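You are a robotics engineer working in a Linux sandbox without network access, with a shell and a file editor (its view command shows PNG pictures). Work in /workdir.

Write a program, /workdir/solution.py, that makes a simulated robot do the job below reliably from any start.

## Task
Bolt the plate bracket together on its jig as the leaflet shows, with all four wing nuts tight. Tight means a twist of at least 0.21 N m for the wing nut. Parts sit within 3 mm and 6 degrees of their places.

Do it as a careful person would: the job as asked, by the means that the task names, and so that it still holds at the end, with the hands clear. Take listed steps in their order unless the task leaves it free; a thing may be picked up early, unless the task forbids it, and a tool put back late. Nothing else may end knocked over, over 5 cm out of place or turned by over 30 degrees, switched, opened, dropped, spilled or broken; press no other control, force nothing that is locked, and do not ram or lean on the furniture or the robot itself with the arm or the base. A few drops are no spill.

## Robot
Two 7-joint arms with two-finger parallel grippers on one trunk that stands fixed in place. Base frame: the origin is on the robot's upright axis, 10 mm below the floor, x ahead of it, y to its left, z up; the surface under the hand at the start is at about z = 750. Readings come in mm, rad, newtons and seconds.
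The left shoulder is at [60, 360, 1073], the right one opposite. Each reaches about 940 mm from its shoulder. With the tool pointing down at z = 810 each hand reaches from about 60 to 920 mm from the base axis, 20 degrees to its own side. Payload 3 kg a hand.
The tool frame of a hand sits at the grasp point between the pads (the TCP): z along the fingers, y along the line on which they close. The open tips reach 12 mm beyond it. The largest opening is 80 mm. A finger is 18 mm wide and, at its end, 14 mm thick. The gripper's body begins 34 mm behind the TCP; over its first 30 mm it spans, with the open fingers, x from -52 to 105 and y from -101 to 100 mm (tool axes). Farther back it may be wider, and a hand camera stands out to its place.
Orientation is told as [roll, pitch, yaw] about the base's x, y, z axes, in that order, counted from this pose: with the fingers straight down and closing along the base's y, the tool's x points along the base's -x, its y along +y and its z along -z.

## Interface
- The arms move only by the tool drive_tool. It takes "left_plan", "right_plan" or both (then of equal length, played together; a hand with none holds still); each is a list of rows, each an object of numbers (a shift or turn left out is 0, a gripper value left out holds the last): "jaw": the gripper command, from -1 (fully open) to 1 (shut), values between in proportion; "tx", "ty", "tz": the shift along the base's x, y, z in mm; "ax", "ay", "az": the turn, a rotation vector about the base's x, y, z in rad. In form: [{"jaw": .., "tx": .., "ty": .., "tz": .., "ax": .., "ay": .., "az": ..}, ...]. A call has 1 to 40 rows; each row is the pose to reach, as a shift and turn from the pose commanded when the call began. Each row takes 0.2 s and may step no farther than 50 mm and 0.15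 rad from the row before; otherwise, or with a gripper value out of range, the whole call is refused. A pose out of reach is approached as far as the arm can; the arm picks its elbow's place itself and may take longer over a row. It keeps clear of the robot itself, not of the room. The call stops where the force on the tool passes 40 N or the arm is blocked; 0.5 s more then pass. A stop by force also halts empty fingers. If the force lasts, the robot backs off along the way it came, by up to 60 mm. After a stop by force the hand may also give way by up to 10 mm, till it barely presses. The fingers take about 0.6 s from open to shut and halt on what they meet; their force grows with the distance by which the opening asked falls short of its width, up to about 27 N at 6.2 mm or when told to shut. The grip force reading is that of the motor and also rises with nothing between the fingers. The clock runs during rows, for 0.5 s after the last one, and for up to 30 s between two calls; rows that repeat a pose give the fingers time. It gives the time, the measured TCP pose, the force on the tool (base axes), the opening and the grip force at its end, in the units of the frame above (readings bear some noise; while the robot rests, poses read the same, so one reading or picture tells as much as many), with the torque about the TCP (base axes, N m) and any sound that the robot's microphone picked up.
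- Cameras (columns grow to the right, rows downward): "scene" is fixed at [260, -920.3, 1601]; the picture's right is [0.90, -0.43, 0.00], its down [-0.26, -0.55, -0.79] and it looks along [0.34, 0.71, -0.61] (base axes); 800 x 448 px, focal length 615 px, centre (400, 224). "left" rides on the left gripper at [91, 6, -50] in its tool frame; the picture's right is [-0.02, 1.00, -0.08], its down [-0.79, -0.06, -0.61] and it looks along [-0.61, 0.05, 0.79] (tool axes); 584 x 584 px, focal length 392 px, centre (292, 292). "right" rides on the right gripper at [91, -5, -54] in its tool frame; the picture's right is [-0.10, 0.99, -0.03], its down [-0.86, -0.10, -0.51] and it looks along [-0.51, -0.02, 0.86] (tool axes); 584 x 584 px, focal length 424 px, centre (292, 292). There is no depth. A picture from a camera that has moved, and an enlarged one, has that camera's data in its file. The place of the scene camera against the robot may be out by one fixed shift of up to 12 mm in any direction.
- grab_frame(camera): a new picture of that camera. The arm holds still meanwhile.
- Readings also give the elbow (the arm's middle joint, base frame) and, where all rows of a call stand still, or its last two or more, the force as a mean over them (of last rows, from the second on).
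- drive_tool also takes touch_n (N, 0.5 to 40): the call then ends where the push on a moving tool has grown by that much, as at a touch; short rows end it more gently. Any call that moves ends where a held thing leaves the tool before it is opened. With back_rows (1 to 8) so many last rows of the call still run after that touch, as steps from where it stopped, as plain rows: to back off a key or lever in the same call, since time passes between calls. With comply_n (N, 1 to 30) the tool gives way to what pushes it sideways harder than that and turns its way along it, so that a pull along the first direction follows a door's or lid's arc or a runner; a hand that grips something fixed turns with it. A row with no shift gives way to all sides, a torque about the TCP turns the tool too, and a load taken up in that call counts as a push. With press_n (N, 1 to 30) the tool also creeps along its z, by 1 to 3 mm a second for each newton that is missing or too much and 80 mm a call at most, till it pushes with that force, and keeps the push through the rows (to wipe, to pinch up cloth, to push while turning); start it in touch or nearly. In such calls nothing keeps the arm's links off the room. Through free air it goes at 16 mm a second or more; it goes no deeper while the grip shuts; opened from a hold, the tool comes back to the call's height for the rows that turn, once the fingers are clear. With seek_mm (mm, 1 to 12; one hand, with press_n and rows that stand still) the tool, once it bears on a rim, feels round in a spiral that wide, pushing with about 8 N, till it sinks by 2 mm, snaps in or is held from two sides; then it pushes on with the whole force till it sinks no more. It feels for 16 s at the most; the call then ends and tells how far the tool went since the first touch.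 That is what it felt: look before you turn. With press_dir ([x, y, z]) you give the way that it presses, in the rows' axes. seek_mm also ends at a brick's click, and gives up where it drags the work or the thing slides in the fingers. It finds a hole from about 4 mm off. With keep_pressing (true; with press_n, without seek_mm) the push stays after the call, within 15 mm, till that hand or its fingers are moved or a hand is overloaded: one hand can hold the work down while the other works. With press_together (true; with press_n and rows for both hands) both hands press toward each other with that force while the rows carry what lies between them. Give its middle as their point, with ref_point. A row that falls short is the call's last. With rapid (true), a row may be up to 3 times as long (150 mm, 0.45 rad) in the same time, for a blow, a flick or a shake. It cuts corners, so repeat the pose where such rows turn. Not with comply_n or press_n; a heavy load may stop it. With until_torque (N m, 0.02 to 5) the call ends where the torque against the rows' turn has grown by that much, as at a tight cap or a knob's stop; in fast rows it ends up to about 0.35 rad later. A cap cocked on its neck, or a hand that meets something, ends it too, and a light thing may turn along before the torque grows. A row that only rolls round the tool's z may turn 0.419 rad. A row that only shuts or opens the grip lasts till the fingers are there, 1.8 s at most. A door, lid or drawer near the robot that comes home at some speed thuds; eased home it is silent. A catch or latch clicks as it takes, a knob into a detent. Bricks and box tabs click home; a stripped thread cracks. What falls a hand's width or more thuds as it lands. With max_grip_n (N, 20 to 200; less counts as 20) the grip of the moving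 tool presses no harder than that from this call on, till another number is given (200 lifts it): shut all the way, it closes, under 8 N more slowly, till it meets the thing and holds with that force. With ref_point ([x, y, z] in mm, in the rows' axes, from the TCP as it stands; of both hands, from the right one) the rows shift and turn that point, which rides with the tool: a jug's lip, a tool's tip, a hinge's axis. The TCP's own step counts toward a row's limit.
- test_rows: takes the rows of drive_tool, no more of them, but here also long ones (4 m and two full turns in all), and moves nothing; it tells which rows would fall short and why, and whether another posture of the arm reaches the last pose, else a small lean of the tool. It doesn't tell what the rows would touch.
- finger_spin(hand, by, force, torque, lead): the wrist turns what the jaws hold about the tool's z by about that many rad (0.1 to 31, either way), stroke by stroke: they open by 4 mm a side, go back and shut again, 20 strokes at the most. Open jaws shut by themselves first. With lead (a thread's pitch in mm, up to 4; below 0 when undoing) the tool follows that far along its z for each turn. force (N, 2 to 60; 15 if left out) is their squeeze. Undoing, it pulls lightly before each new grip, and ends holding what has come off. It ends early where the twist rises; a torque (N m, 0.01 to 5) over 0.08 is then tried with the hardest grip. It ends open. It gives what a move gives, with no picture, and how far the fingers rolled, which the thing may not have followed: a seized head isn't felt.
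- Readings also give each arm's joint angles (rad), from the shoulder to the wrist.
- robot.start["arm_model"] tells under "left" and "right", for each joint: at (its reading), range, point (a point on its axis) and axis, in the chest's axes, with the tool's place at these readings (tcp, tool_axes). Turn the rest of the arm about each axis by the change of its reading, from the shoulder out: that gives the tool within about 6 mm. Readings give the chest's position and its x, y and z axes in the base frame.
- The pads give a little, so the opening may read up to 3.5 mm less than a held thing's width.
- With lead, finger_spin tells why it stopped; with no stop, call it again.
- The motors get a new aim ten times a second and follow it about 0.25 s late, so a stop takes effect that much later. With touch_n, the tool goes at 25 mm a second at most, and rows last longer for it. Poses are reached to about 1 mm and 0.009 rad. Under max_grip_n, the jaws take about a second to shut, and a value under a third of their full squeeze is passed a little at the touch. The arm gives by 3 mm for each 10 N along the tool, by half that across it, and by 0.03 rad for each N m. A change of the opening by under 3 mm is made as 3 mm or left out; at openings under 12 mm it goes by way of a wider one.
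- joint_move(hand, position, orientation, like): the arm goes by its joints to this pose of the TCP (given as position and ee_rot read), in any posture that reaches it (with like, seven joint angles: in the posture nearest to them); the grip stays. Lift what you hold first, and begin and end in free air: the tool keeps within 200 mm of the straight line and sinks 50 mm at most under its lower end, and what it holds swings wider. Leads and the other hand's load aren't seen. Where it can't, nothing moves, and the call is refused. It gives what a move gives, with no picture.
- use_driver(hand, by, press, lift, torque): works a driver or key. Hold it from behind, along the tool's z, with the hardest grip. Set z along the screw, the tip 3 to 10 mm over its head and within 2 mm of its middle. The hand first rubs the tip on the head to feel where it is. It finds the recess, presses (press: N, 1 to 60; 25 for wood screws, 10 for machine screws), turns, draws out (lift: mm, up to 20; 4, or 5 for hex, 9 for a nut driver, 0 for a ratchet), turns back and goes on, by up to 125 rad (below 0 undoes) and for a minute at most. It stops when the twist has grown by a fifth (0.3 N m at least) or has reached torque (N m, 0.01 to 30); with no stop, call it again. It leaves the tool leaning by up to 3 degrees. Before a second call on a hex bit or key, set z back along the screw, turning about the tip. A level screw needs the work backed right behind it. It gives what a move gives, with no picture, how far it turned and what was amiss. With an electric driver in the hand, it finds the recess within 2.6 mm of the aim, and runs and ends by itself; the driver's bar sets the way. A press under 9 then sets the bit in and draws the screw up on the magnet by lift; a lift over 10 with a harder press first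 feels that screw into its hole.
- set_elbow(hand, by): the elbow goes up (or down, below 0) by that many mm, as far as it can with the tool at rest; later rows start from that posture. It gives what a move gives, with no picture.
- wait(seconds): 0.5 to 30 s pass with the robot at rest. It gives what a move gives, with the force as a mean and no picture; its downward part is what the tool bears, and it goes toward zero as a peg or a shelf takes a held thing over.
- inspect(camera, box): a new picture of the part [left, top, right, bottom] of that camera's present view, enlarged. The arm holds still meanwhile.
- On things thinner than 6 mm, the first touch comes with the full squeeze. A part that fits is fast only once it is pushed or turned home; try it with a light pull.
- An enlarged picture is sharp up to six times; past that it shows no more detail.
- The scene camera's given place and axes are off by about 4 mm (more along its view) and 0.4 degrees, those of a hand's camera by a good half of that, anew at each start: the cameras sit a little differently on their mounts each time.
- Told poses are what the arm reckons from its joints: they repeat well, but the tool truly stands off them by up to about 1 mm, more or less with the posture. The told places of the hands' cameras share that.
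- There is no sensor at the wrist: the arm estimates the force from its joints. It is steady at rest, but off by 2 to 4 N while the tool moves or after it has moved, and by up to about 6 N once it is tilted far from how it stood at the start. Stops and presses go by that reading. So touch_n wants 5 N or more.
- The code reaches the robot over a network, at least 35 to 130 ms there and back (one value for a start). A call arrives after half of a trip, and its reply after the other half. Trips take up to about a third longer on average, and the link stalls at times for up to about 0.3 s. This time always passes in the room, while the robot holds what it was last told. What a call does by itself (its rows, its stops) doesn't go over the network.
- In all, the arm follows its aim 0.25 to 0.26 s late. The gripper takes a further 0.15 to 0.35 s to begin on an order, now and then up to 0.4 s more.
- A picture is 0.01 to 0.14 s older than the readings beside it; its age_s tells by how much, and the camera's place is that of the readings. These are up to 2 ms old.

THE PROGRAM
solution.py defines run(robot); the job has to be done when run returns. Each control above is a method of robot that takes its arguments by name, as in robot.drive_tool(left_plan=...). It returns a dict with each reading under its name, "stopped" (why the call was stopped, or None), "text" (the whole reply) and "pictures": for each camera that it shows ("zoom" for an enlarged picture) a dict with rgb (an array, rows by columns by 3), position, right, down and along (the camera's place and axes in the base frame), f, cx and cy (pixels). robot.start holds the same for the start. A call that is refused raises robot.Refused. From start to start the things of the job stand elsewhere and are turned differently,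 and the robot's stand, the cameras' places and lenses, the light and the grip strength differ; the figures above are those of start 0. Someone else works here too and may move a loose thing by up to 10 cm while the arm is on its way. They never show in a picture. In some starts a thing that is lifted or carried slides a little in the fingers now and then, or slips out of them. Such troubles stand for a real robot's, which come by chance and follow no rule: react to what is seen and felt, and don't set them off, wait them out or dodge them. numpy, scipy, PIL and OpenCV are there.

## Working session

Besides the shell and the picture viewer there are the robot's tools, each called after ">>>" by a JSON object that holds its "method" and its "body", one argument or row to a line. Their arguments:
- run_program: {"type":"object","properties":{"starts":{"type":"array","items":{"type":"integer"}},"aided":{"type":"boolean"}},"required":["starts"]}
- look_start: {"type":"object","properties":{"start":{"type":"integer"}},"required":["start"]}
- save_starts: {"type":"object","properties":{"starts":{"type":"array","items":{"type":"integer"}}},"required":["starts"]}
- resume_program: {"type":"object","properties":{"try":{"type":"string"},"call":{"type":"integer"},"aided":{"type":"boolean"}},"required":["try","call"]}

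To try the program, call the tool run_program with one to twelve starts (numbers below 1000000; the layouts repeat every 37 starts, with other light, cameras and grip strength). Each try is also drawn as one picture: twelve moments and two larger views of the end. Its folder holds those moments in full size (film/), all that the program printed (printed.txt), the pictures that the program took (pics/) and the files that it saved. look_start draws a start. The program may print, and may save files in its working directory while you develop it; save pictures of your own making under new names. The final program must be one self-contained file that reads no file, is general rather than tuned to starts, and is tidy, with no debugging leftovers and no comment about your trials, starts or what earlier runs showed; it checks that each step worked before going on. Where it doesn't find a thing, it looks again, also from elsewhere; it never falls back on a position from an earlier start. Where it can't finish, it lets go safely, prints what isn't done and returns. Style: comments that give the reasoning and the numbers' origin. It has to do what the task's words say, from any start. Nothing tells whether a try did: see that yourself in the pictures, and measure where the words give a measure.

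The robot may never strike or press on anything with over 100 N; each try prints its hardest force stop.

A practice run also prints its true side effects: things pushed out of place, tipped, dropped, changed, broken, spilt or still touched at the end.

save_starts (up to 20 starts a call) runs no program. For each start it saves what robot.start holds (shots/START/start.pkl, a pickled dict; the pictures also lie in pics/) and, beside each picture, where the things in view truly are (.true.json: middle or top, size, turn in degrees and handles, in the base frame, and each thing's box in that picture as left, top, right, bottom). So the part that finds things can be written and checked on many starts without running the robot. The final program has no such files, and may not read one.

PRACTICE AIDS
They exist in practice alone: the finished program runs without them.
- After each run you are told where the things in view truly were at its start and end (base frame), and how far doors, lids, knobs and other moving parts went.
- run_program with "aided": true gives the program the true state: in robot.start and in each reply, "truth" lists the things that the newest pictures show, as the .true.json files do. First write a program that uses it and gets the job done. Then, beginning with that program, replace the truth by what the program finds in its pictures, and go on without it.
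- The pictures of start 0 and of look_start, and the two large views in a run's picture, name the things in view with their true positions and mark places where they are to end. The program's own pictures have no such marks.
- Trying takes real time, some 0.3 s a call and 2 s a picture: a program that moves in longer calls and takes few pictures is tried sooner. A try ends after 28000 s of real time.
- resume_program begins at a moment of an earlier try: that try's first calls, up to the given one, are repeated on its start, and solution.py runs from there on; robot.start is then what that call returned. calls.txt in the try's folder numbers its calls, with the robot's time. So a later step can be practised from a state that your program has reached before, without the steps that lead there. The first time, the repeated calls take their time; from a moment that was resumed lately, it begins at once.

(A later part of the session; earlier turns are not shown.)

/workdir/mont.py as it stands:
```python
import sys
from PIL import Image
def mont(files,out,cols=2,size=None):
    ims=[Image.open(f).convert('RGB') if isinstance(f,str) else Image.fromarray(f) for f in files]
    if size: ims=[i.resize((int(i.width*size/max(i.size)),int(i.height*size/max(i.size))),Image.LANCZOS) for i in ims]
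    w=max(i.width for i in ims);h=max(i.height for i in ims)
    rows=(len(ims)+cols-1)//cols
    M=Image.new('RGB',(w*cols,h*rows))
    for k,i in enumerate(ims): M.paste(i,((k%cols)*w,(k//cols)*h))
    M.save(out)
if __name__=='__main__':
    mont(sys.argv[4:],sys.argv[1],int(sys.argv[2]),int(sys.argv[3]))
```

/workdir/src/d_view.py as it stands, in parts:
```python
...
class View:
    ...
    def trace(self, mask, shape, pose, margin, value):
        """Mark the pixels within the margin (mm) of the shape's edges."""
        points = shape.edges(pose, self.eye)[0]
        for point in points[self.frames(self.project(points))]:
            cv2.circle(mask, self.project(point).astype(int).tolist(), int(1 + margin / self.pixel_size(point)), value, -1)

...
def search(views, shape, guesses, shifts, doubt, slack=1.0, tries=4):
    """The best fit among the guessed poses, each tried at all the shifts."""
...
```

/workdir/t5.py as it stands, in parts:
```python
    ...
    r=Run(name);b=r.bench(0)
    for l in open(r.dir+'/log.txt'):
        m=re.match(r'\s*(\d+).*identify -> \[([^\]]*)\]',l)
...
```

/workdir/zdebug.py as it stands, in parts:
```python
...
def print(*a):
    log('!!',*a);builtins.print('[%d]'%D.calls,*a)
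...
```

View /workdir/tmp/m.jpg

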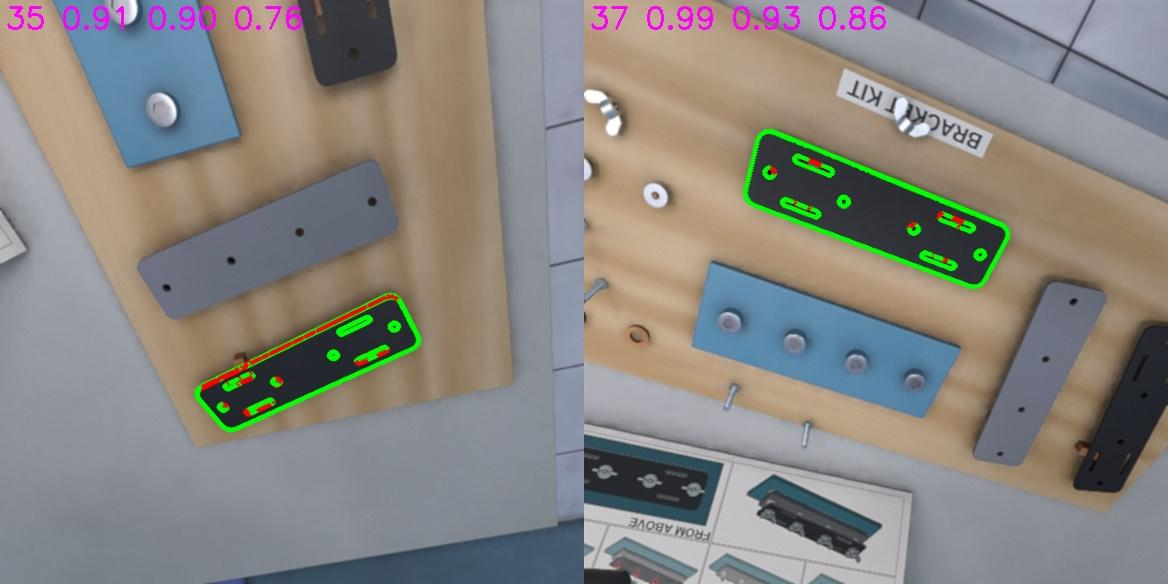

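```bash
cd /workdir && W=150 ./lg 025 41 143 240 "lower\|pick ->\|check_hold\|move ->\|line_up\|fit ->" | head -34; echo; W=150 ./lg 025 50 50 215 "lower\|pick ->\|check_hold\|move ->\|line_up\|fit ->\|spacer\|wing nut\|note_f\|choose" | head -40
```

```text
143 . {} F [1.9, 0.1, 0.9] T [-0.13, 0.24, 0.07] w 0.0 at [0.0 -30.8 73.34] ['stopped in row 4 (left hand): the held thing left the tool
143 !! Trying again: the left arm was stopped over the socket: stopped in row 4 (left hand): the held thing left the tool
144 check_stack 
148 measure -> left [-0.4 -88.7 18.58] t0.3 y2.0 [0.79]
148 survey 
151 identify -> [-26.1 -39.3 7.98] None [0.38, 0.3, 0.24, 0.27]
156 identify -> [-40.2 -48.0 7.97] None [0.55, 0.23, 0.27, 0.28]
163 identify -> [-211.1 0.8 7.83] None [0.55, 0.69, 0.5, 0.37]
164 identify -> [-211.4 13.1 7.83] None [0.51, 0.68, 0.49, 0.39]
165 identify -> [-211.0 -34.3 7.83] None [0.44, 0.76, 0.43, 0.5]
166 identify -> [-211.1 -16.2 7.83] None [0.4, 0.58, 0.41, 0.36]
167 identify -> [-211.4 26.2 7.83] bolt [-210.9 14.2 0.16] t2.0 y-8.7 [0.56, 0.64, 0.48, 0.51]
175 measure -> left None [0.21]
178 identify -> [207.9 -259.0 8.16] None [0.28, 0.2, 0.16, 0.22]
181 identify -> [-207.3 44.4 7.83] None [0.39, 0.52, 0.28, 0.32]
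184 identify -> [48.2 291.1 8.04] bolt [52.5 327.7 25.78] t100.9 y10.6 [0.86, 0.65, 0.52, 0.75]
184 survey -> []
184 choose bolt [-30. 17.8]
188 measure -> left [21.9 -261.0 0.21] t0.4 y8.8 [0.93]
202 note_fitted -> bolt 2 real 480
202 choose bolt [30. 17.8]
206 measure -> left [112.3 -119.5 -7.96] t0.5 y36.7 [0.91]
218 . {'touch_n': 8.0} F [-0.1, 0.5, 0.3] T [-0.12, 0.07, -0.09] w 4.5 at [-2.2 30.2 56.34] ['stopped in row 3 (left hand): the force on the tool chan
219 . {'touch_n': 8.0} F [0.5, -0.1, 0.3] T [-0.07, 0.13, -0.01] w 4.5 at [-1.9 29.6 56.44] ['stopped in row 2 (left hand): the force on the tool chan
220 . {'press_n': 6, 'seek_mm': 2.5} F [-0.4, 0.4, -0.1] T [-0.19, 0.05, -0.08] w 4.5 at [-0.8 31.6 53.94] ['the left tool went since the first touch:
224 note_fitted -> bolt 3 real 538
224 choose bolt [90. 17.8]
228 measure -> left None [0.31]
228 !! Trying again: no bolt is where one was seen.
229 survey 
234 identify -> [143.5 154.6 8.12] None [0.54, 0.47, 0.21, 0.34]

51 calibrate -> [686.4 -188.0 755.17] [1.6 0.7 -0.73] [-0.4 1.6 -1.84]
55 measure -> right [-1.8 -90.1 -0.19] t0.0 y-0.0 [0.8]
59 measure -> right [-1.8 -30.1 -0.15] t0.0 y0.2 [0.88]
59 survey 
65 identify -> [-77.2 -175.3 7.97] washer [-87.2 -172.4 11.88] t0.2 y-3.3 [0.25, 0.67, 0.99, 0.3]
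72 identify -> [114.9 -298.5 8.11] None [0.46, 0.63, 0.46, 0.35]
73 identify -> [137.0 -321.0 8.13] None [0.64, 0.6, 0.41, 0.41]
78 identify -> [-55.0 -160.2 7.98] None [0.92, 0.49, 0.2, 0.39]
79 identify -> [33.7 -149.2 8.04] bolt [34.2 -148.7 4.64] t0.5 y21.6 [0.87, 0.49, 0.38, 0.55]
80 identify -> [-63.7 -140.3 7.98] None [0.92, 0.43, 0.27, 0.35]
81 identify -> [-108.9 -102.3 7.94] None [0.43, 0.18, 0.13, 0.19]
85 measure -> right [34.7 -146.5 -0.06] t0.1 y21.9 [0.94]
90 identify -> [132.7 -309.8 8.12] None [0.53, 0.52, 0.36, 0.41]
91 identify -> [83.0 -137.8 8.07] bolt [81.5 -132.9 0.23] t0.4 y19.2 [0.91, 0.5, 0.2, 0.34]
95 measure -> right [81.4 -133.1 -0.29] t0.1 y18.9 [0.91]
101 identify -> [-210.4 -12.8 7.87] None [0.54, 0.74, 0.43, 0.42]
102 identify -> [-209.6 34.7 7.86] None [0.56, 0.66, 0.34, 0.44]
103 identify -> [-211.1 8.0 7.86] None [0.5, 0.53, 0.45, 0.42]
104 identify -> [-210.5 -41.5 7.87] bolt [-223.7 -37.7 -13.84] t65.2 y144.9 [0.58, 0.73, 0.41, 0.29]
112 measure -> right None [0.41]
119 measure -> right None [0.54]
125 identify -> [-213.4 48.3 7.86] bolt [-223.5 20.8 4.37] t92.1 y-174.4 [0.56, 0.72, 0.43, 0.45]
126 identify -> [-210.0 -30.3 7.87] bolt [-224.0 -31.6 6.39] t97.8 y-164.4 [0.82, 0.0, 0.76, 0.65]
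134 measure -> left None [0.44]
137 identify -> [144.6 105.1 8.08] None [0.42, 0.56, 0.15, 0.43]
141 identify -> [-84.6 -357.0 7.99] washer [-86.6 -344.4 10.29] t0.4 y1.1 [0.21, 0.67, 0.98, 0.36]
147 identify -> [-134.4 90.6 7.9 ] bolt [-154.9 64.1 5.56] t94.6 y146.0 [0.84, 0.63, 0.25, 0.7]
147 survey -> []
151 measure -> left [82.1 -133.4 0.15] t0.3 y18.7 [0.89]
169 measure -> left [35.1 -147.0 -0.14] t0.3 y21.9 [0.89]
180 . {'touch_n': 8.0} F [2.1, 1.8, -0.8] T [-0.12, 0.1, 0.07] w 4.9 at [-0.8 -30.0 57.65] ['stopped in row 3 (left hand): the force on the tool chang
181 . {'touch_n': 8.0} F [1.3, 1.9, -1.1] T [-0.09, 0.07, 0.08] w 4.9 at [-0.8 -30.0 57.35] ['stopped in row 2 (left hand): the force on the tool chan
182 . {'press_n': 6, 'seek_mm': 2.5} F [3.8, 1.3, -0.6] T [-0.16, 0.09, 0.07] w 4.9 at [-3.0 -31.1 54.54] ['the left tool went since the first touch: 
194 measure -> left None [0.47]
194 !! Trying again: no bolt is where one was seen.
195 survey 
198 identify -> [-208.4 30.4 7.86] None [0.36, 0.42, 0.37, 0.29]
199 identify -> [-206.7 -2.3 7.87] None [0.42, 0.35, 0.5, 0.29]
200 identify -> [-206.9 12.7 7.87] None [0.43, 0.45, 0.54, 0.37]
201 identify -> [-207.4 -20.6 7.87] None [0.41, 0.49, 0.46, 0.3]
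```

```bash
cd /workdir && A=runs/025_start41; B=runs/025_start50; python3 mont.py tmp/m.jpg 4 400 $A/d0151.jpg $A/d0156.jpg $A/d0184.jpg $A/d0167.jpg $B/d0073.jpg $B/d0078.jpg $B/d0126.jpg $B/d0147.jpg
```

```text
(no output)
```

View /workdir/tmp/m.jpg

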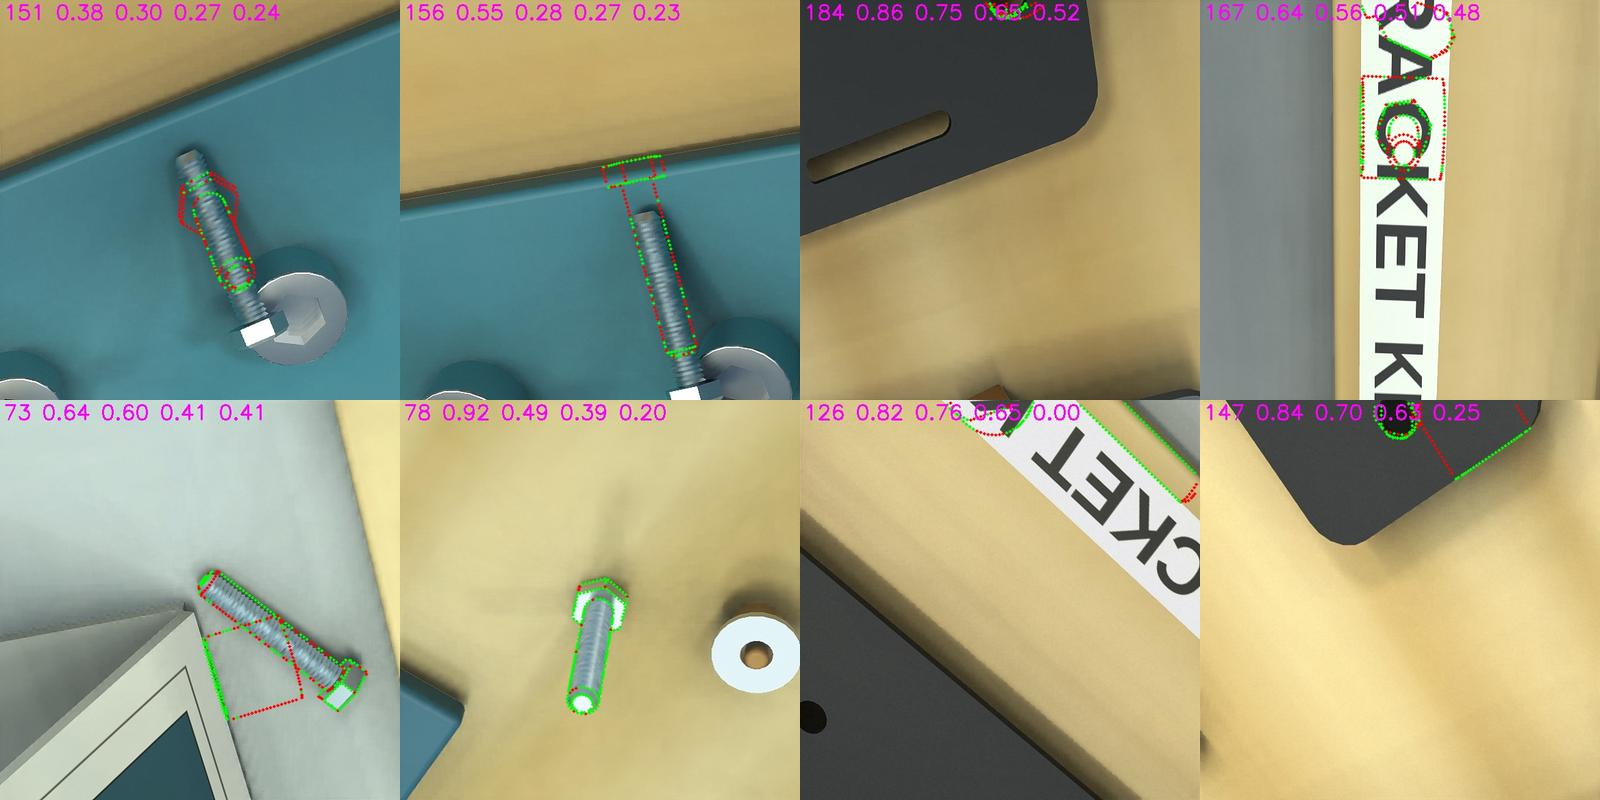

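```bash
cd /workdir && W=150 ./lg 025 40 296 331 "lower\|pick ->\|check_hold" | head -20; echo; W=150 ./lg 025 45 316 350 "lower\|pick ->\|check_hold" | head -20; echo;  W=150 ./lg 025 48 372 480 "identify.*None\|choose" | head -60; A=runs/025_start40; ls $A/d03[01]*.jpg | tr '\n' ' ' | sed 's#runs/025_start40/##g'
```

```text
298 . {} F [0.6, -0.1, -0.1] T [0.07, 0.17, -0.12] w 0.0 at [0. 0.9 91.16] ['stopped in row 16 (left hand): the held thing left the tool
298 !! Trying again: the left arm was stopped on its way: stopped in row 16 (left hand): the held thing left the tool
299 check_stack 
307 measure -> left [-1.1 -1.4 25.96] t1.1 y-0.3 [0.49]
307 survey 
309 identify_sheet -> liner [-226.9 151.9 38.23] t1.6 y179.9 0.75
311 identify_sheet -> liner [-259.7 249.1 33.8 ] t7.6 y-180.0 0.69
313 survey -> ['plate']
313 choose plate [0. 45.6]
313 !! Trying again: no loose plate was found.
314 survey 
316 identify_sheet -> plate [-41.1 24.6 7.14] t28.1 y0.2 0.78
316 survey -> []
316 choose plate [0. 45.6]
316 move -> none
320 measure -> left [-46.0 28.3 18.1 ] t37.0 y-0.2 [0.83]
320 move -> none
320 !! Trying again: the plate can't be taken as it lies.
321 check_stack 
325 measure -> left None [0.46]

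316 . {} F [0.1, 3.0, 3.5] T [-0.29, -0.02, -0.05] w 0.0 at [-24.5 185.9 91.4 ] ['stopped in row 8 (left hand): the held thing left the tool
316 !! Trying again: the left arm was stopped on its way: stopped in row 8 (left hand): the held thing left the tool
317 survey 
319 identify_sheet -> plate [-21.2 244.6 5.57] t15.0 y88.7 0.83
319 survey -> []
319 choose plate [0. 45.6]
319 move -> none
323 measure -> left [-21.4 244.3 7.19] t15.0 y88.7 [0.85]
323 move -> shift plate at [-21.4 244.3 7.28] t15.0 y88.7 cost 5.7 grip 1.9 L [-20.3 245.0 13.6 ] lean13 roll12
325 !! Trying again: the plate isn't as it was seen.
326 choose plate [0. 45.6]
326 move -> shift plate at [-21.4 244.3 7.28] t15.0 y88.7 cost 5.7 grip 1.9 L [-45.3 245.6 13.59] lean13 roll12
330 measure -> left None [0.14]
330 !! Trying again: no plate is where one was seen.
331 survey 
333 identify_sheet -> plate [-45.6 261.6 -3.42] t1.2 y88.0 0.95
333 survey -> []
333 choose plate [0. 45.6]
333 move -> none
337 measure -> left [-46.4 261.6 0.4 ] t0.8 y88.0 [0.79]

372 line_up -> part at [1.2 30.9 58.74] t0.1 y0.0 [0.96, 0.78]
373 lower -> 4.6 L [1.0 30.6 60.69] lean1 roll34
374 . {'press_n': 6, 'seek_mm': 2.5} F [0.0, -1.4, 6.8] T [-0.1, -0.03, 0.1] w 16.6 at [-1.7 30.5 61.48] ['the left tool went since the first touch: [
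375 lower -> 0.7 L [-1.7 30.5 60.69] lean0 roll35
378 note_fitted -> washer 14 real 1004
378 fit -> ['[-0.1 30.7 48.76] t0.9 y-0.7'] [0.93]
378 move -> fit washer at [-86.1 -344.7 9.71] t0.0 y0.0 cost 3.5 grip 2.2 L [-87.5 -343.2 19.28] lean13 roll-3
382 measure -> left [-85.6 -343.6 9.96] t1.2 y-4.5 [0.97]
382 move -> fit washer at [-85.6 -343.6 9.96] t1.2 y-4.5 cost 3.2 grip 1.8 L [-86.6 -341.8 19.52] lean13 roll-18
386 lower -> -2.8 L [-86.6 -341.8 19.52] lean13 roll-18
388 pick -> w 16.8 hold [-1.7 0. 7.28]
388 !! Trying again: the washer can't be fitted as it is held.
391 check_hold -> [-0.0 0.4 -0.45] [0.0 -3.1 0.58] [0.98]
394 . {'touch_n': 8.0} F [-0.2, -1.9, 1.2] T [0.12, 0.27, -0.1] w 15.8 at [-149.6 -59.6 20.04] ['stopped in row 4 (left hand): the force on the tool c
394 lower -> -0.9 L [-148.9 -60.3 20.97] lean9 roll27
397 identify -> [-146.7 -59.4 14.36] washer [-146.6 -59.7 14.22] t0.7 y-6.1 [0.94]
397 move -> fit washer at [-146.6 -59.7 14.11] t0.7 y-6.1 cost 1.5 grip 0.8 L [-146.7 -59.7 25.21] lean0 roll12
401 measure -> left [-146.4 -59.8 13.82] t1.6 y-22.5 [0.98]
401 move -> fit washer at [-146.4 -59.8 14.22] t1.6 y-22.5 cost 1.5 grip 0.7 L [-146.4 -59.7 25.21] lean0 roll-18
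405 lower -> 1.3 L [-146.4 -59.7 25.21] lean0 roll-18
407 pick -> w 15.8 hold [-0.0 -0. 12.43]
409 check_hold -> [0.2 -0.1 0.32] [0.2 0.2 1.38] [0.97]
410 line_up -> part at [0.4 90.6 59.65] t0.1 y-0.2 [0.97, 0.82]
411 lower -> -0.1 L [0.5 90.1 61.89] lean1 roll-12
414 note_fitted -> washer 15 real 1081
414 fit -> ['[0.2 90.6 49.03] t0.7 y-0.4'] [0.81]
414 move -> shift wing nut at [89.8 22.2 6.47] t89.6 y-8.9 cost 7.1 grip 2.6 L [84.6 14.7 12.52] lean2 roll7
414 move -> stand up wing nut at [-113.8 -172.6 6.5 ] t89.8 y-86.7 cost 2.4 grip 0.4 L [-129.3 -173.5 11.95] lean5 roll39
414 move -> stand up wing nut at [-98.9 -193.0 6.5 ] t89.3 y14.2 cost 1.8 grip 0.0 R [-95.1 -208.1 11.97] lean5 roll79
414 move -> shift wing nut at [-30.9 -371.7 6.5 ] t89.6 y120.5 cost 4.3 grip 0.0 R [-23.8 -367.5 12.55] lean0 roll-70
419 measure -> right [-97.1 -190.7 6.42] t89.6 y13.8 [0.86]
419 move -> stand up wing nut at [-97.1 -190.7 6.49] t89.6 y13.8 cost 2.8 grip 0.9 R [-93.4 -205.8 11.97] lean5 roll79
423 lower -> 1.5 R [-93.4 -205.8 11.97] lean5 roll79
425 pick -> w 30.2 hold [-15.1 -0.0 8.22]
426 . {} F [0.5, -1.5, 0.9] T [-0.06, 0.03, -0.25] w 0.0 at [-157.2 -158.4 99.82] ['stopped in row 10 (right hand): the held thing left the tool
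426 !! Trying again: the right arm was stopped on its way: stopped in row 10 (right hand): the held thing left the tool
427 survey 
430 identify -> [-195.7 -125.4 7.82] wing nut [-199.0 -118.3 10.19] t118.6 y29.4 [0.8]
434 measure -> right [-198.4 -116.8 9.87] t121.4 y30.8 [0.92]
434 survey -> []
434 move -> shift wing nut at [89.8 22.2 6.47] t89.6 y-8.9 cost 7.1 grip 2.6 L [84.6 14.7 12.52] lean2 roll7
434 move -> stand up wing nut at [-113.8 -172.6 6.5 ] t89.8 y-86.7 cost 2.0 grip 0.0 L [-129.3 -173.5 11.95] lean5 roll39
434 move -> shift wing nut at [-198.4 -116.8 9.74] t121.4 y30.8 cost 5.3 grip 0.8 L [-194.9 -122.8 11.47] lean0 roll66
434 move -> shift wing nut at [-30.9 -371.7 6.5 ] t89.6 y120.5 cost 4.3 grip 0.0 R [-23.8 -367.5 12.55] lean0 roll-70
439 measure -> left [-112.9 -174. 6.35] t89.6 y-87.1 [0.82]
439 move -> stand up wing nut at [-112.9 -174. 6.5 ] t89.6 y-87.1 cost 2.9 grip 0.2 L [-128.7 -174.8 11.21] lean0 roll39
443 lower -> 1.4 L [-128.7 -174.8 11.21] lean0 roll39
445 pick -> w 30.2 hold [-15.1 0.0 6.09]
447 check_hold -> [0.3 0.1 0.08] [-0.8 -0.0 -0.43] [0.88]
449 lower -> -0.0 L [-181.9 -179.9 19.72] lean60 roll-138
452 identify -> [-180.2 -179.7 10.88] wing nut [-185.4 -180.7 0.85] t0.7 y74.2 [0.89]
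452 move -> fit wing nut at [-185.4 -180.7 0.08] t0.7 y74.2 cost 0.0 grip 0.0 L [-185.4 -180.6 16.88] lean0 roll24
456 measure -> left [-185.3 -180.6 -0.25] t0.6 y74.1 [0.81]
456 move -> fit wing nut at [-185.3 -180.6 0.07] t0.6 y74.1 cost 0.0 grip 0.0 L [-185.4 -180.5 16.87] lean0 roll23
460 lower -> -0.1 L [-185.4 -180.5 16.87] lean0 roll23
462 . {} F [0.4, 0.0, 0.3] T [-0.21, 0.07, -0.09] w 0.0 at [-185.2 -180.6 95.1 ] ['stopped in row 7 (left hand): the held thing left the tool
462 !! Trying again: the left arm was stopped on its way up: stopped in row 7 (left hand): the held thing left the tool
463 survey 
466 identify -> [-172.3 -132.1 7.84] wing nut [-172.3 -131.5 0.23] t3.1 y75.5 [0.63]
474 measure -> left None [0.48]
d0301.jpg d0303.jpg d0305.jpg d0307.jpg d0309.jpg d0311.jpg d0313.jpg d0316.jpg d0318.jpg 
```

```bash
cd /workdir && A=runs/025_start40; B=runs/025_start48; python3 mont.py tmp/m.jpg 4 400 $A/d0309.jpg $A/d0318.jpg $A/d0323.jpg $A/d0325.jpg $B/d0466.jpg $B/d0472.jpg $B/d0474.jpg $B/d0434.jpg; for s in "47 420 444" "45 442 452" "38 460 480" "42 250 260" "44 226 237"; do echo; W=150 ./lg 025 $s "identify.*None\|choose\|move -> shift" | head -14; done
```

```text
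420 measure -> right [-206.1 -264.2 5.95] t90.3 y-9.6 [0.9]
420 move -> stand up wing nut at [-206.1 -264.2 6.54] t90.3 y-9.6 cost 2.8 grip 0.9 R [-208.7 -279.6 11.95] lean5 roll51
424 lower -> 1.1 R [-208.7 -279.6 11.95] lean5 roll51
426 !! Trying again: the fingers didn't take the wing nut as planned.
427 move -> stand up wing nut at [-199.6 -38.3 6.5 ] t90.4 y-129.9 cost 2.3 grip 0.0 L [-211.6 -28.3 11.95] lean5 roll-16
427 move -> none
427 move -> stand up wing nut at [-206.1 -264.2 6.54] t90.3 y-9.6 cost 3.8 grip 1.9 R [-208.7 -279.6 11.95] lean5 roll51
432 measure -> left [-199. -36.5 6.47] t90.0 y-128.4 [0.91]
432 move -> stand up wing nut at [-199. -36.5 6.5 ] t90.0 y-128.4 cost 3.2 grip 0.9 L [-211.2 -26.8 11.95] lean5 roll-15
436 lower -> 1.1 L [-211.2 -26.8 11.95] lean5 roll-15
438 !! Trying again: the fingers didn't take the wing nut as planned.
439 move -> stand up wing nut at [-199. -36.5 6.5 ] t90.0 y-128.4 cost 4.2 grip 1.9 L [-211.2 -26.8 11.95] lean5 roll-15
439 move -> none
439 move -> stand up wing nut at [-206.1 -264.2 6.54] t90.3 y-9.6 cost 3.8 grip 1.9 R [-208.7 -279.6 11.95] lean5 roll51

443 measure -> left [-200.5 -318.3 6.45] t90.3 y-71.2 [0.9]
443 move -> stand up wing nut at [-200.5 -318.3 6.54] t90.3 y-71.2 cost 3.0 grip 1.0 L [-215.3 -323.3 11.95] lean5 roll73
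447 lower -> 0.6 L [-215.3 -323.3 11.95] lean5 roll73
449 !! Trying again: the fingers didn't take the wing nut as planned.
450 move -> stand up wing nut at [-4.9 -283.4 6.48] t90.1 y178.1 cost 3.1 grip 0.9 L [-4.4 -267.8 11.96] lean5 roll-53
450 move -> none
450 move -> stand up wing nut at [-200.5 -318.3 6.54] t90.3 y-71.2 cost 4.0 grip 2.0 L [-215.3 -323.3 11.95] lean5 roll73
450 move -> stand up wing nut at [-136.8 -356.4 6.5 ] t89.4 y28.9 cost 2.0 grip 0.0 R [-129.2 -370.1 11.96] lean5 roll105

461 measure -> right [-204.7 -129.3 5.55] t89.9 y-3.1 [0.93]
461 move -> stand up wing nut at [-204.7 -129.3 6.5 ] t89.9 y-3.1 cost 2.8 grip 0.9 R [-205.6 -144.9 11.95] lean5 roll42
465 lower -> 0.6 R [-205.6 -144.9 11.95] lean5 roll42
467 !! Trying again: the fingers didn't take the wing nut as planned.
468 move -> none
468 move -> stand up wing nut at [-202.4 -80.6 6.55] t90.4 y-76.4 cost 1.9 grip 0.0 R [-217.6 -84.2 11.94] lean5 roll-35
468 move -> stand up wing nut at [-204.7 -129.3 6.5 ] t89.9 y-3.1 cost 3.8 grip 1.9 R [-205.6 -144.9 11.95] lean5 roll42
468 move -> stand up wing nut at [-216.6 -216.7 6.52] t90.2 y27.0 cost 1.9 grip 0.0 R [-209.5 -230.6 11.95] lean5 roll79
472 measure -> right [-202.7 -83.1 6.04] t90.2 y-77.6 [0.82]
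472 move -> stand up wing nut at [-202.7 -83.1 6.53] t90.2 y-77.6 cost 3.0 grip 1.0 R [-218.0 -86.5 11.94] lean5 roll-36
476 . {'touch_n': 8.0} F [-0.3, -1.1, 1.4] T [0.04, 0.03, 0.03] w 39.1 at [-218.2 -86.2 23.19] ['stopped in row 3 (right hand): the force on the tool 
477 . {'touch_n': 8.0} F [-1.1, -0.9, 1.1] T [0.07, 0.01, 0.05] w 39.1 at [-218.4 -86.0 23.19] ['stopped in row 3 (right hand): the force on the tool 
477 lower -> 11.2 R [-218.0 -86.5 11.94] lean5 roll-36
477 !! Trying again: the fingers met something on their way to the wing nut.

253 lower -> -0.4 L [-217.0 -349.4 16.05] lean0 roll-43
255 !! Trying again: the fingers didn't take the spacer as planned.
256 move -> fit spacer at [75.5 -281.9 1.07] t0.5 y3.5 cost 1.5 grip 1.1 L [73.4 -280.9 18.7 ] lean22 roll-1
256 move -> fit spacer at [-217.1 -349.4 0.05] t0.3 y-8.0 cost 0.4 grip 0.0 L [-217.0 -349.4 16.05] lean0 roll-13
260 measure -> left None [0.06]
260 !! Trying again: no spacer is where one was seen.

226 measure -> left [-118.8 -369.9 0.09] t0.3 y-3.4 [0.94]
226 move -> fit spacer at [-118.8 -369.9 0.05] t0.3 y-3.4 cost 1.7 grip 1.3 L [-121.0 -369.3 15.61] lean22 roll25
230 lower -> -0.6 L [-121.0 -369.3 15.61] lean22 roll25
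232 !! Trying again: the fingers didn't take the spacer as planned.
233 move -> fit spacer at [-118.8 -369.9 0.05] t0.3 y-3.4 cost 1.7 grip 1.3 L [-121.0 -369.3 15.61] lean22 roll-155
237 measure -> left None [0.08]
237 !! Trying again: no spacer is where one was seen.
```

View /workdir/tmp/m.jpg

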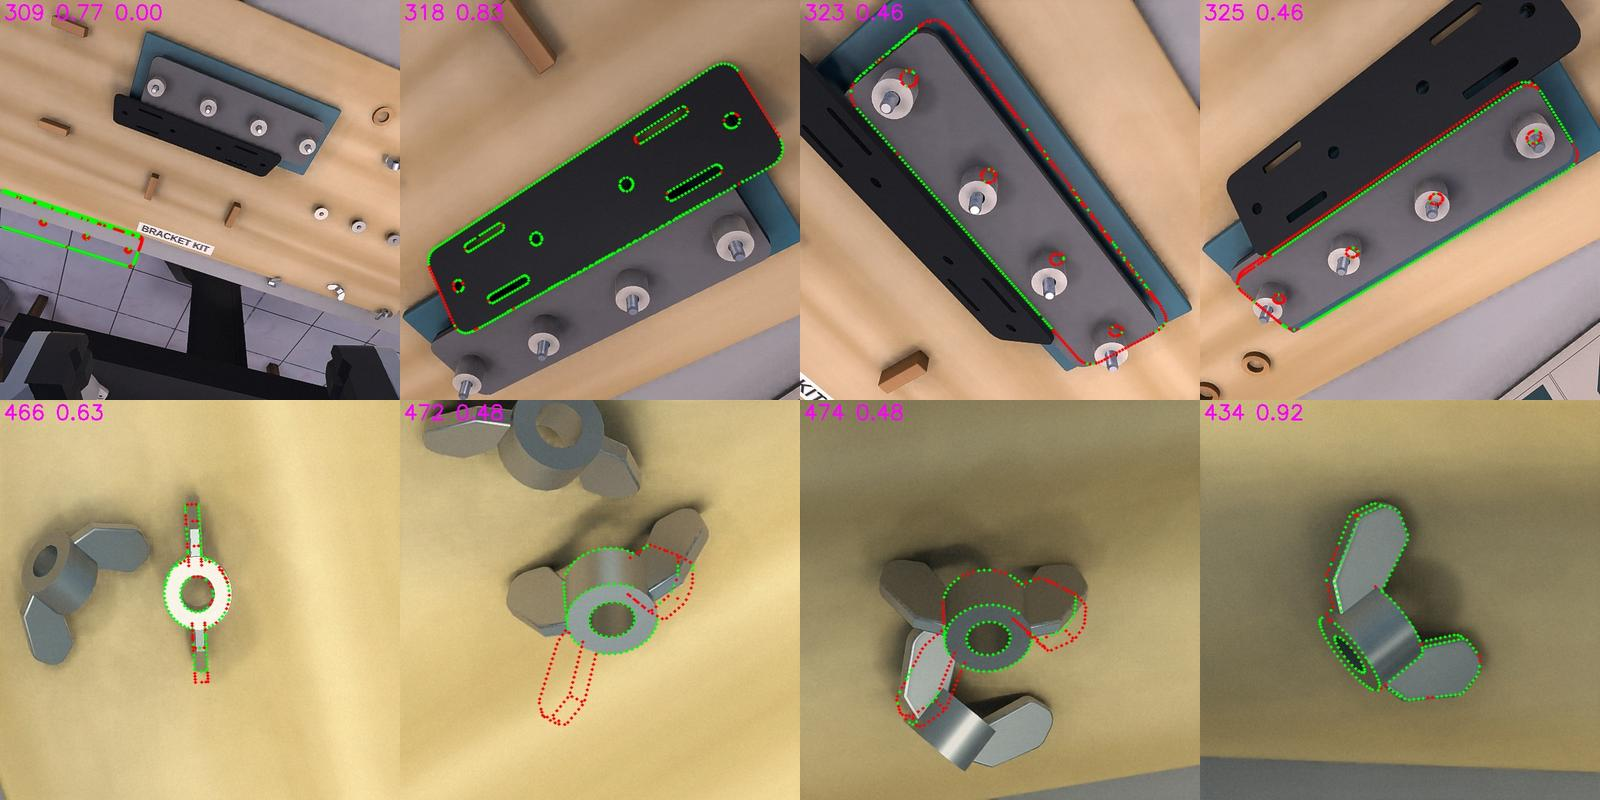

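```bash
cd /workdir && cat > tr <<'E'
#!/bin/bash
awk -v a=$3 -v b=$4 '$1>=a&&$1<=b' /workdir/runs/$1_start$2/trace.txt | sed -E "s/step \[[^]]*\] //; ${Q:-s/ q \[.*\]//;} s/ +/ /g; s/\[ /[/g"
E
chmod +x tr; ./tr 025 47 424 426; ./tr 025 47 436 438; ./tr 025 45 447 449; ./tr 025 38 465 467; ./tr 025 42 253 255;  ./tr 025 44 230 231; echo; Q=' ' ./tr 025 38 150 154; W=150 ./lg 025 38 140 215 "identify.*None\|choose\|line_up\|note_f\|fit ->\|move -> fit" | head -30; ls runs/025_start47/d04[2-4]*.jpg runs/025_start38/d04[67]*.jpg | sed 's#runs/025_start##' | tr '\n' ' '
```

```text
424 803.9 r at [-208.6 -279.7 13.1] r51 err [-0.1 0. -1.2] [0.1 0.4 0. ] F [1.9 0. 5. ] -0.09 w 39.0 
425 805.8 r at [-208.1 -279.6 13.3] r51 err [-0.6 0. -1.4] [-0.1 0. 0.1] F [3.2 -1.2 3.9] -0.08 w 2.0 
426 807.5 r at [-209. -279.3 13.2] r51 err [0.3 -0.4 -1.3] [0. 0.1 -0. ] F [1.8 -0.5 4.6] -0.13 w 38.6 
436 844.4 l at [-210.4 -26.8 13.1] r-15 err [-0.8 -0.1 -1.2] [-0. -0.1 -0.1] F [-0.4 -0.1 5.7] 0.03 w 39.0 
437 846.2 l at [-210.7 -26.7 13.1] r-15 err [-0.5 -0.2 -1.2] [-0.1 -0.1 -0.1] F [0. 0.4 4.2] -0.03 w 2.0 
438 847.9 l at [-210.9 -26.8 13. ] r-15 err [-0.3 -0.1 -1.1] [-0.2 -0.1 -0.1] F [-0.9 -0.6 3.7] -0.02 w 38.6 
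447 946.0 l at [-215.5 -323. 12.6] r73 err [0.1 -0.4 -0.7] [0.1 0.1 0.3] F [-2.4 1.5 2.7] 0.04 w 39.0 
448 947.8 l at [-215.8 -324.4 14.6] r73 err [0.6 1. -2.7] [0.2 0.3 0.4] F [0.5 -1.6 6.7] 0.04 w 1.3 
449 949.9 l at [-215.9 -324.3 14.6] r73 err [0.6 0.9 -2.7] [0.2 0.3 0.4] F [0.7 0. 1.6] 0.05 w 39.4 
465 921.4 r at [-205.8 -144.8 12.6] r42 err [0.2 -0.1 -0.6] [-0.2 0.1 0. ] F [-0.5 -1. 3.6] 0.18 w 39.1 
466 923.0 r at [-204.5 -141.5 19.4] r42 err [-1.2 -3.4 -7.4] [-0.7 0.7 -0.1] F [-0.1 2.8 12.7] 0.31 w 11.0 
467 925.4 r at [-204.4 -141.8 19.4] r43 err [-1.3 -3.1 -7.4] [-0.7 0.6 -0.1] F [-0.9 -1. -0.4] 0.28 w 39.1 
253 446.8 l at [-217.2 -348.6 15.6] r-42 err [0.1 -0.9 0.5] [0. -0.3 -0.2] F [0.4 -0.5 -1.1] 0.17 w 25.8 
254 448.4 l at [-217.2 -348.6 15.6] r-42 err [0.1 -0.9 0.5] [0. -0.3 -0.2] F [0.4 -0.5 -1.2] 0.18 w 0.0 
255 449.9 l at [-217.2 -348.6 15.6] r-42 err [0.1 -0.9 0.5] [0. -0.3 -0.2] F [0.4 -0.6 -1.1] 0.18 w 26.0 
230 422.6 l at [-121.9 -369.3 14.9] r25 err [0.8 0. 0.7] [0. 0. 0.1] F [-0.6 -0.3 -0.7] -0.03 w 26.2 
231 424.0 l at [-121.9 -369.3 14.9] r25 err [0.8 0. 0.7] [0. 0. 0.1] F [0. -0.9 -1.7] -0.05 w 0.0 

150 298.1 l at [-77.7 -369.5 33.5] r-1 err [-0.9 -4. 3.5] [0.3 -0.3 -1.2] F [0.8 -0.8 1.2] 0.16 w 13.7 q [0.5 1.1 0.3 1.1 -0.3 0.8 0.1] 
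151 299.7 l at [-77.7 -369.5 33.5] r-1 err [-0.9 -4. 3.5] [0.3 -0.3 -1.2] F [1. -0.8 1.2] 0.16 w 4.6 q [0.5 1.1 0.3 1.1 -0.3 0.8 0.1] 
152 301.8 l at [-78.4 -369.5 109.2] r-1 err [-0.3 -4. 3.3] [0.4 -0.3 -1.2] F [-0.3 -2.9 0.5] 0.0 w 4.6 q [0.5 1. 0.4 1.2 -0.4 0.9 0.1] 
153 305.2 l at [-0.4 37.4 109.2] r-52 err [-0.9 -5. 3.3] [0.3 -0.5 -1.5] F [-0.3 -1. -0.3] 0.01 w 4.6 q [-0.2 0.7 0.4 1.7 -0.3 0.7 -0.8] 
154 306.4 l at [-0.5 36.8 112.7] r-52 err [0.1 0.6 -0.2] [0. 0. 0.1] F [0.4 -1.2 -1.2] -0.03 w 4.6 q [-0.2 0.7 0.5 1.7 -0.3 0.8 -0.8] 
142 move -> shift bolt at [114.0 -373.2 -8.85] t0.4 y1.0 cost 3.7 grip 0.5 R [113.3 -373.5 28.13] lean6 roll2
146 measure -> left [-78. -374. 0.1] t0.3 y21.0 [0.87]
150 lower -> -3.4 L [-78.4 -373.5 37. ] lean6 roll-2
152 pick -> w 4.6 hold [0.7 0.1 33.63]
153 !! Trying again: the left arm fell short of a pose.
156 check_hold -> [-0.2 0.0 -0.6 ] [0.1 -0.7 -2.02] [0.78]
159 lower -> -0.0 L [-22.0 -178.2 33.44] lean5 roll-17
162 identify -> [-19.6 -180.2 19.9 ] bolt [-19.9 -179.9 0.08] t0.3 y21.3 [0.9]
162 check_stack 
166 measure -> left [0.7 -90.1 18.11] t0.2 y-0.3 [0.88]
170 measure -> left [0.5 -29.9 18.19] t0.4 y-2.7 [0.81]
174 measure -> left [-20.1 -179.9 -0.11] t0.2 y22.4 [0.89]
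178 lower -> 0.3 L [-20.2 -179.8 37.02] lean0 roll-62
180 pick -> w 4.6 hold [0.6 0.0 37.22]
183 check_hold -> [-0.0 -0.2 -0.32] [0.1 0.3 0.25] [0.77]
185 lower -> 2.0 L [-0.2 29.0 52.95] lean0 roll-101
188 move -> shift bolt at [114.0 -373.2 -8.85] t0.4 y1.0 cost 3.7 grip 0.5 R [113.3 -373.5 28.13] lean6 roll2
193 measure -> right [113.9 -373.3 -8.86] t0.4 y1.1 [0.88]
193 move -> shift bolt at [113.9 -373.3 -8.84] t0.4 y1.1 cost 3.7 grip 0.5 R [113.2 -373.5 28.13] lean6 roll2
197 lower -> -0.4 R [113.2 -373.5 28.13] lean6 roll2
199 pick -> w 4.6 hold [2.6 0.0 36.43]
201 check_hold -> [0.2 0.3 0.41] [0.3 -0.6 0.55] [0.8]
203 lower -> -0.6 R [-0.5 -180.6 37.46] lean5 roll-15
206 !! Trying again: the bolt isn't where it was let go.
207 survey 
212 identify -> [0.9 -181.4 8.02] bolt [0.5 -181.1 0.12] t0.4 y0.5 [0.85, 0.28, 0.27, 0.28]
38/d0461.jpg 38/d0463.jpg 38/d0470.jpg 38/d0472.jpg 38/d0474.jpg 47/d0420.jpg 47/d0422.jpg 47/d0430.jpg 47/d0432.jpg 47/d0434.jpg 47/d0442.jpg 47/d0444.jpg 47/d0447.jpg 47/d0448.jpg 
```

```bash
cd /workdir && cat > t8.py <<'E'
import re,glob,numpy as np,sys
for d in sorted(glob.glob(f'runs/{sys.argv[1]}_*')):
    calls={int(l.split()[0]):l.split()[3] for l in open(d+'/calls.txt')}
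    bad={'l':0,'r':0};out=[]
    for l in open(d+'/trace.txt'):
        m=re.search(r'^(\d+) \S+ (\w) at \[(.*?)\] r(\S+) step \[(.*?)\] err \[(.*?)\] \[(.*?)\] F \[(.*?)\].* q \[(.*?)\]',l)
        n=int(m[1]);at=np.array(m[3].split(),float);e=np.array(m[6].split(),float)
        if at[2]<88 or 'STOP' in l: continue
        b=np.abs(e).max()>1.6
        if b and not bad[m[2]]: out.append([n,m[2],calls[n-1][:5],e.tolist(),' '.join(m[9].split()),1])
        elif b: [o for o in out if o[1]==m[2]][-1][-1]+=1
        bad[m[2]]=b
    print(d[-2:],sum(c=='joint_move' for c in calls.values()),len(out),[o for o in out if o[-1]>1])
E
python3 t8.py 025; grep -c "press_n" runs/025_*/log.txt | sed 's#runs/025_start##;s#/log.txt##' | tr '\n' ' '; for s in "41 214 222" "50 176 184" "48 369 373"; do W=200 ./lg 025 $s; ./tr 025 $s; done
```

```text
37 2 0 []
38 1 1 [[141, 'l', 'drive', [-0.6, -4.2, 2.7], '-0.2 0.8 0.6 1.6 -0.6 0.9 -2.', 6]]
39 4 0 []
40 1 0 []
41 2 0 []
42 1 0 []
43 5 0 []
44 2 0 []
45 4 0 []
47 2 0 []
48 3 1 [[377, 'l', 'drive', [0.9, -1.5, 2.6], '-0.2 0.9 0.6 1.5 -0.6 0.9 0.9', 8]]
50 5 0 []
37:0 38:1 39:0 40:1 41:1 42:0 43:0 44:0 45:0 47:0 48:1 50:1 215 check_hold -> [-0.0 -0.1 -0.16] [0.4 -0.3 0.79] [0.92]
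217 line_up -> part at [-0.1 31.4 23.92] t0.2 y59.9 [0.92, 0.86]
218 . {'touch_n': 8.0} F [-0.1, 0.5, 0.3] T [-0.12, 0.07, -0.09] w 4.5 at [-2.2 30.2 56.34] ['stopped in row 3 (left hand): the force on the tool changed by as much as was asked
219 . {'touch_n': 8.0} F [0.5, -0.1, 0.3] T [-0.07, 0.13, -0.01] w 4.5 at [-1.9 29.6 56.44] ['stopped in row 2 (left hand): the force on the tool changed by as much as was asked
219 lower -> 3.7 L [-1.6 29.3 52.72] lean23 roll-140
220 . {'press_n': 6, 'seek_mm': 2.5} F [-0.4, 0.4, -0.1] T [-0.19, 0.05, -0.08] w 4.5 at [-0.8 31.6 53.94] ['the left tool went since the first touch: [0.5, 1.5, -2.4]', 'stopped in row 3 (left hand):
221 lower -> 1.2 L [-0.8 31.6 52.72] lean23 roll-142
214 387.0 l at [-1.7 28.8 72.2] r-141 err [0.1 0. -0.1] [0.2 -0.2 0. ] F [-0.5 1.8 -1.3] -0.03 w 4.5 
216 388.4 l at [-2.9 30.8 60.1] r-140 err [0.7 -0.6 0.4] [0.1 -0. -0. ] F [0.2 2.4 -0.1] -0.08 w 4.5 
217 389.6 l at [-1.8 30.5 60.3] r-140 err [0.3 -1.1 0.2] [0.1 -0. -0. ] F [-0.1 1.8 -0.5] -0.1 w 4.5 
218 390.7 l at [-2.2 30.2 56.3] r-140 err [0.7 -0.8 -3.6] [0.1 -0. -0.1] F [-0.1 0.5 0.3] -0.09 w 4.5 STOP
219 391.8 l at [-2. 29.7 56.4] r-140 err [0.4 -0.3 -3.7] [-0. -0. -0.2] F [0.5 -0.1 0.3] -0.01 w 4.5 STOP
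220 400.0 l at [-0.8 31.7 53.9] r-142 err [-0.9 -2.1 2.5] [-0.1 0.6 1.8] F [-0.4 0.4 -0.1] -0.08 w 4.5 STOP
221 400.9 l at [-0.7 31.5 53.9] r-142 err [-0.1 0.1 -1.2] [0. 0. -0.1] F [-0.3 1.1 2. ] -0.08 w 4.5 
222 402.4 l at [-0.6 31.5 52.7] r-142 err [-0.2 0.1 -0. ] [0. 0. -0.1] F [0.1 0.9 0.7] -0.03 w 15.4 
178 check_hold -> [0.1 -0.1 0.32] [0.2 -0.1 1.28] [0.85]
179 line_up -> part at [-1.4 -30.2 23.56] t0.1 y0.0 [0.85, 0.75]
180 . {'touch_n': 8.0} F [2.1, 1.8, -0.8] T [-0.12, 0.1, 0.07] w 4.9 at [-0.8 -30.0 57.65] ['stopped in row 3 (left hand): the force on the tool changed by as much as was asked
181 . {'touch_n': 8.0} F [1.3, 1.9, -1.1] T [-0.09, 0.07, 0.08] w 4.9 at [-0.8 -30.0 57.35] ['stopped in row 2 (left hand): the force on the tool changed by as much as was asked
181 lower -> 3.7 L [-1.0 -29.8 53.56] lean0 roll-89
182 . {'press_n': 6, 'seek_mm': 2.5} F [3.8, 1.3, -0.6] T [-0.16, 0.09, 0.07] w 4.9 at [-3.0 -31.1 54.54] ['the left tool went since the first touch: [-2.3, -1.1, -0.7]', 'stopped in row 3 (left hand)
183 lower -> 0.9 L [-3.0 -31.1 53.56] lean1 roll-88
176 340.4 l at [-0.1 -29.5 116.8] r-90 err [0.3 -0.2 -0.4] [-0.1 0.1 0. ] F [2.3 1.9 -0.8] 0.02 w 4.6 
177 341.8 l at [0.6 -29.5 73.2] r-90 err [-0.4 -0.2 -0.2] [-0. 0.2 0. ] F [2.1 1.9 -0.8] 0.1 w 4.6 
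179 343.2 l at [-1.2 -30.1 61.3] r-89 err [0.1 0.2 0. ] [0. -0.1 0.1] F [0.8 1.7 -1. ] 0.03 w 4.6 
180 344.4 l at [-0.8 -30. 57.6] r-89 err [-0.3 0.1 -4.1] [0. -0.1 0.1] F [2.1 1.8 -0.8] 0.07 w 4.9 STOP
181 345.5 l at [-0.8 -30. 57.3] r-89 err [-0.3 0.1 -3.8] [0. -0.1 0.1] F [1.3 1.9 -1.1] 0.08 w 4.9 STOP
182 353.5 l at [-3.1 -31.1 54.5] r-88 err [2.3 1.1 2.8] [0.1 0.8 -0.2] F [3.8 1.3 -0.6] 0.07 w 4.9 STOP
183 354.5 l at [-2.9 -31.1 54.5] r-88 err [-0.2 0. -1. ] [0. 0. 0.] F [2.9 1.6 1.6] 0.07 w 4.9 
184 355.9 l at [-3.8 -31. 53.4] r-88 err [0.7 -0.2 0.1] [0. 0. 0.] F [2.5 0.7 -0.6] -0.06 w 16.0 
370 check_hold -> [-0.0 -0.3 -0.31] [0.8 -1.5 -0.18] [0.96]
372 line_up -> part at [1.2 30.9 58.74] t0.1 y0.0 [0.96, 0.78]
373 lower -> 4.6 L [1.0 30.6 60.69] lean1 roll34
369 664.7 l at [-1.1 31.1 91. ] r34 err [0.6 -1.2 0.3] [-0.1 -0.3 0.2] F [0.7 -0.3 2.3] 0.12 w 16.8 
371 666.2 l at [-0.2 31.2 67.8] r34 err [0.6 -0.5 0.5] [-0.1 0. -0.2] F [1.9 -1.3 1.5] 0.03 w 16.8 
372 667.4 l at [0.8 31. 68.3] r34 err [0.2 -0.4 0. ] [-0.1 0. -0.2] F [-0.1 -0.3 1.4] 0.01 w 16.8 
373 668.5 l at [1.9 30.8 65.4] r34 err [-0.9 -0.2 -4.7] [-0. 0.2 -0.2] F [-1.6 -0.5 8.3] 0.18 w 16.8 
```

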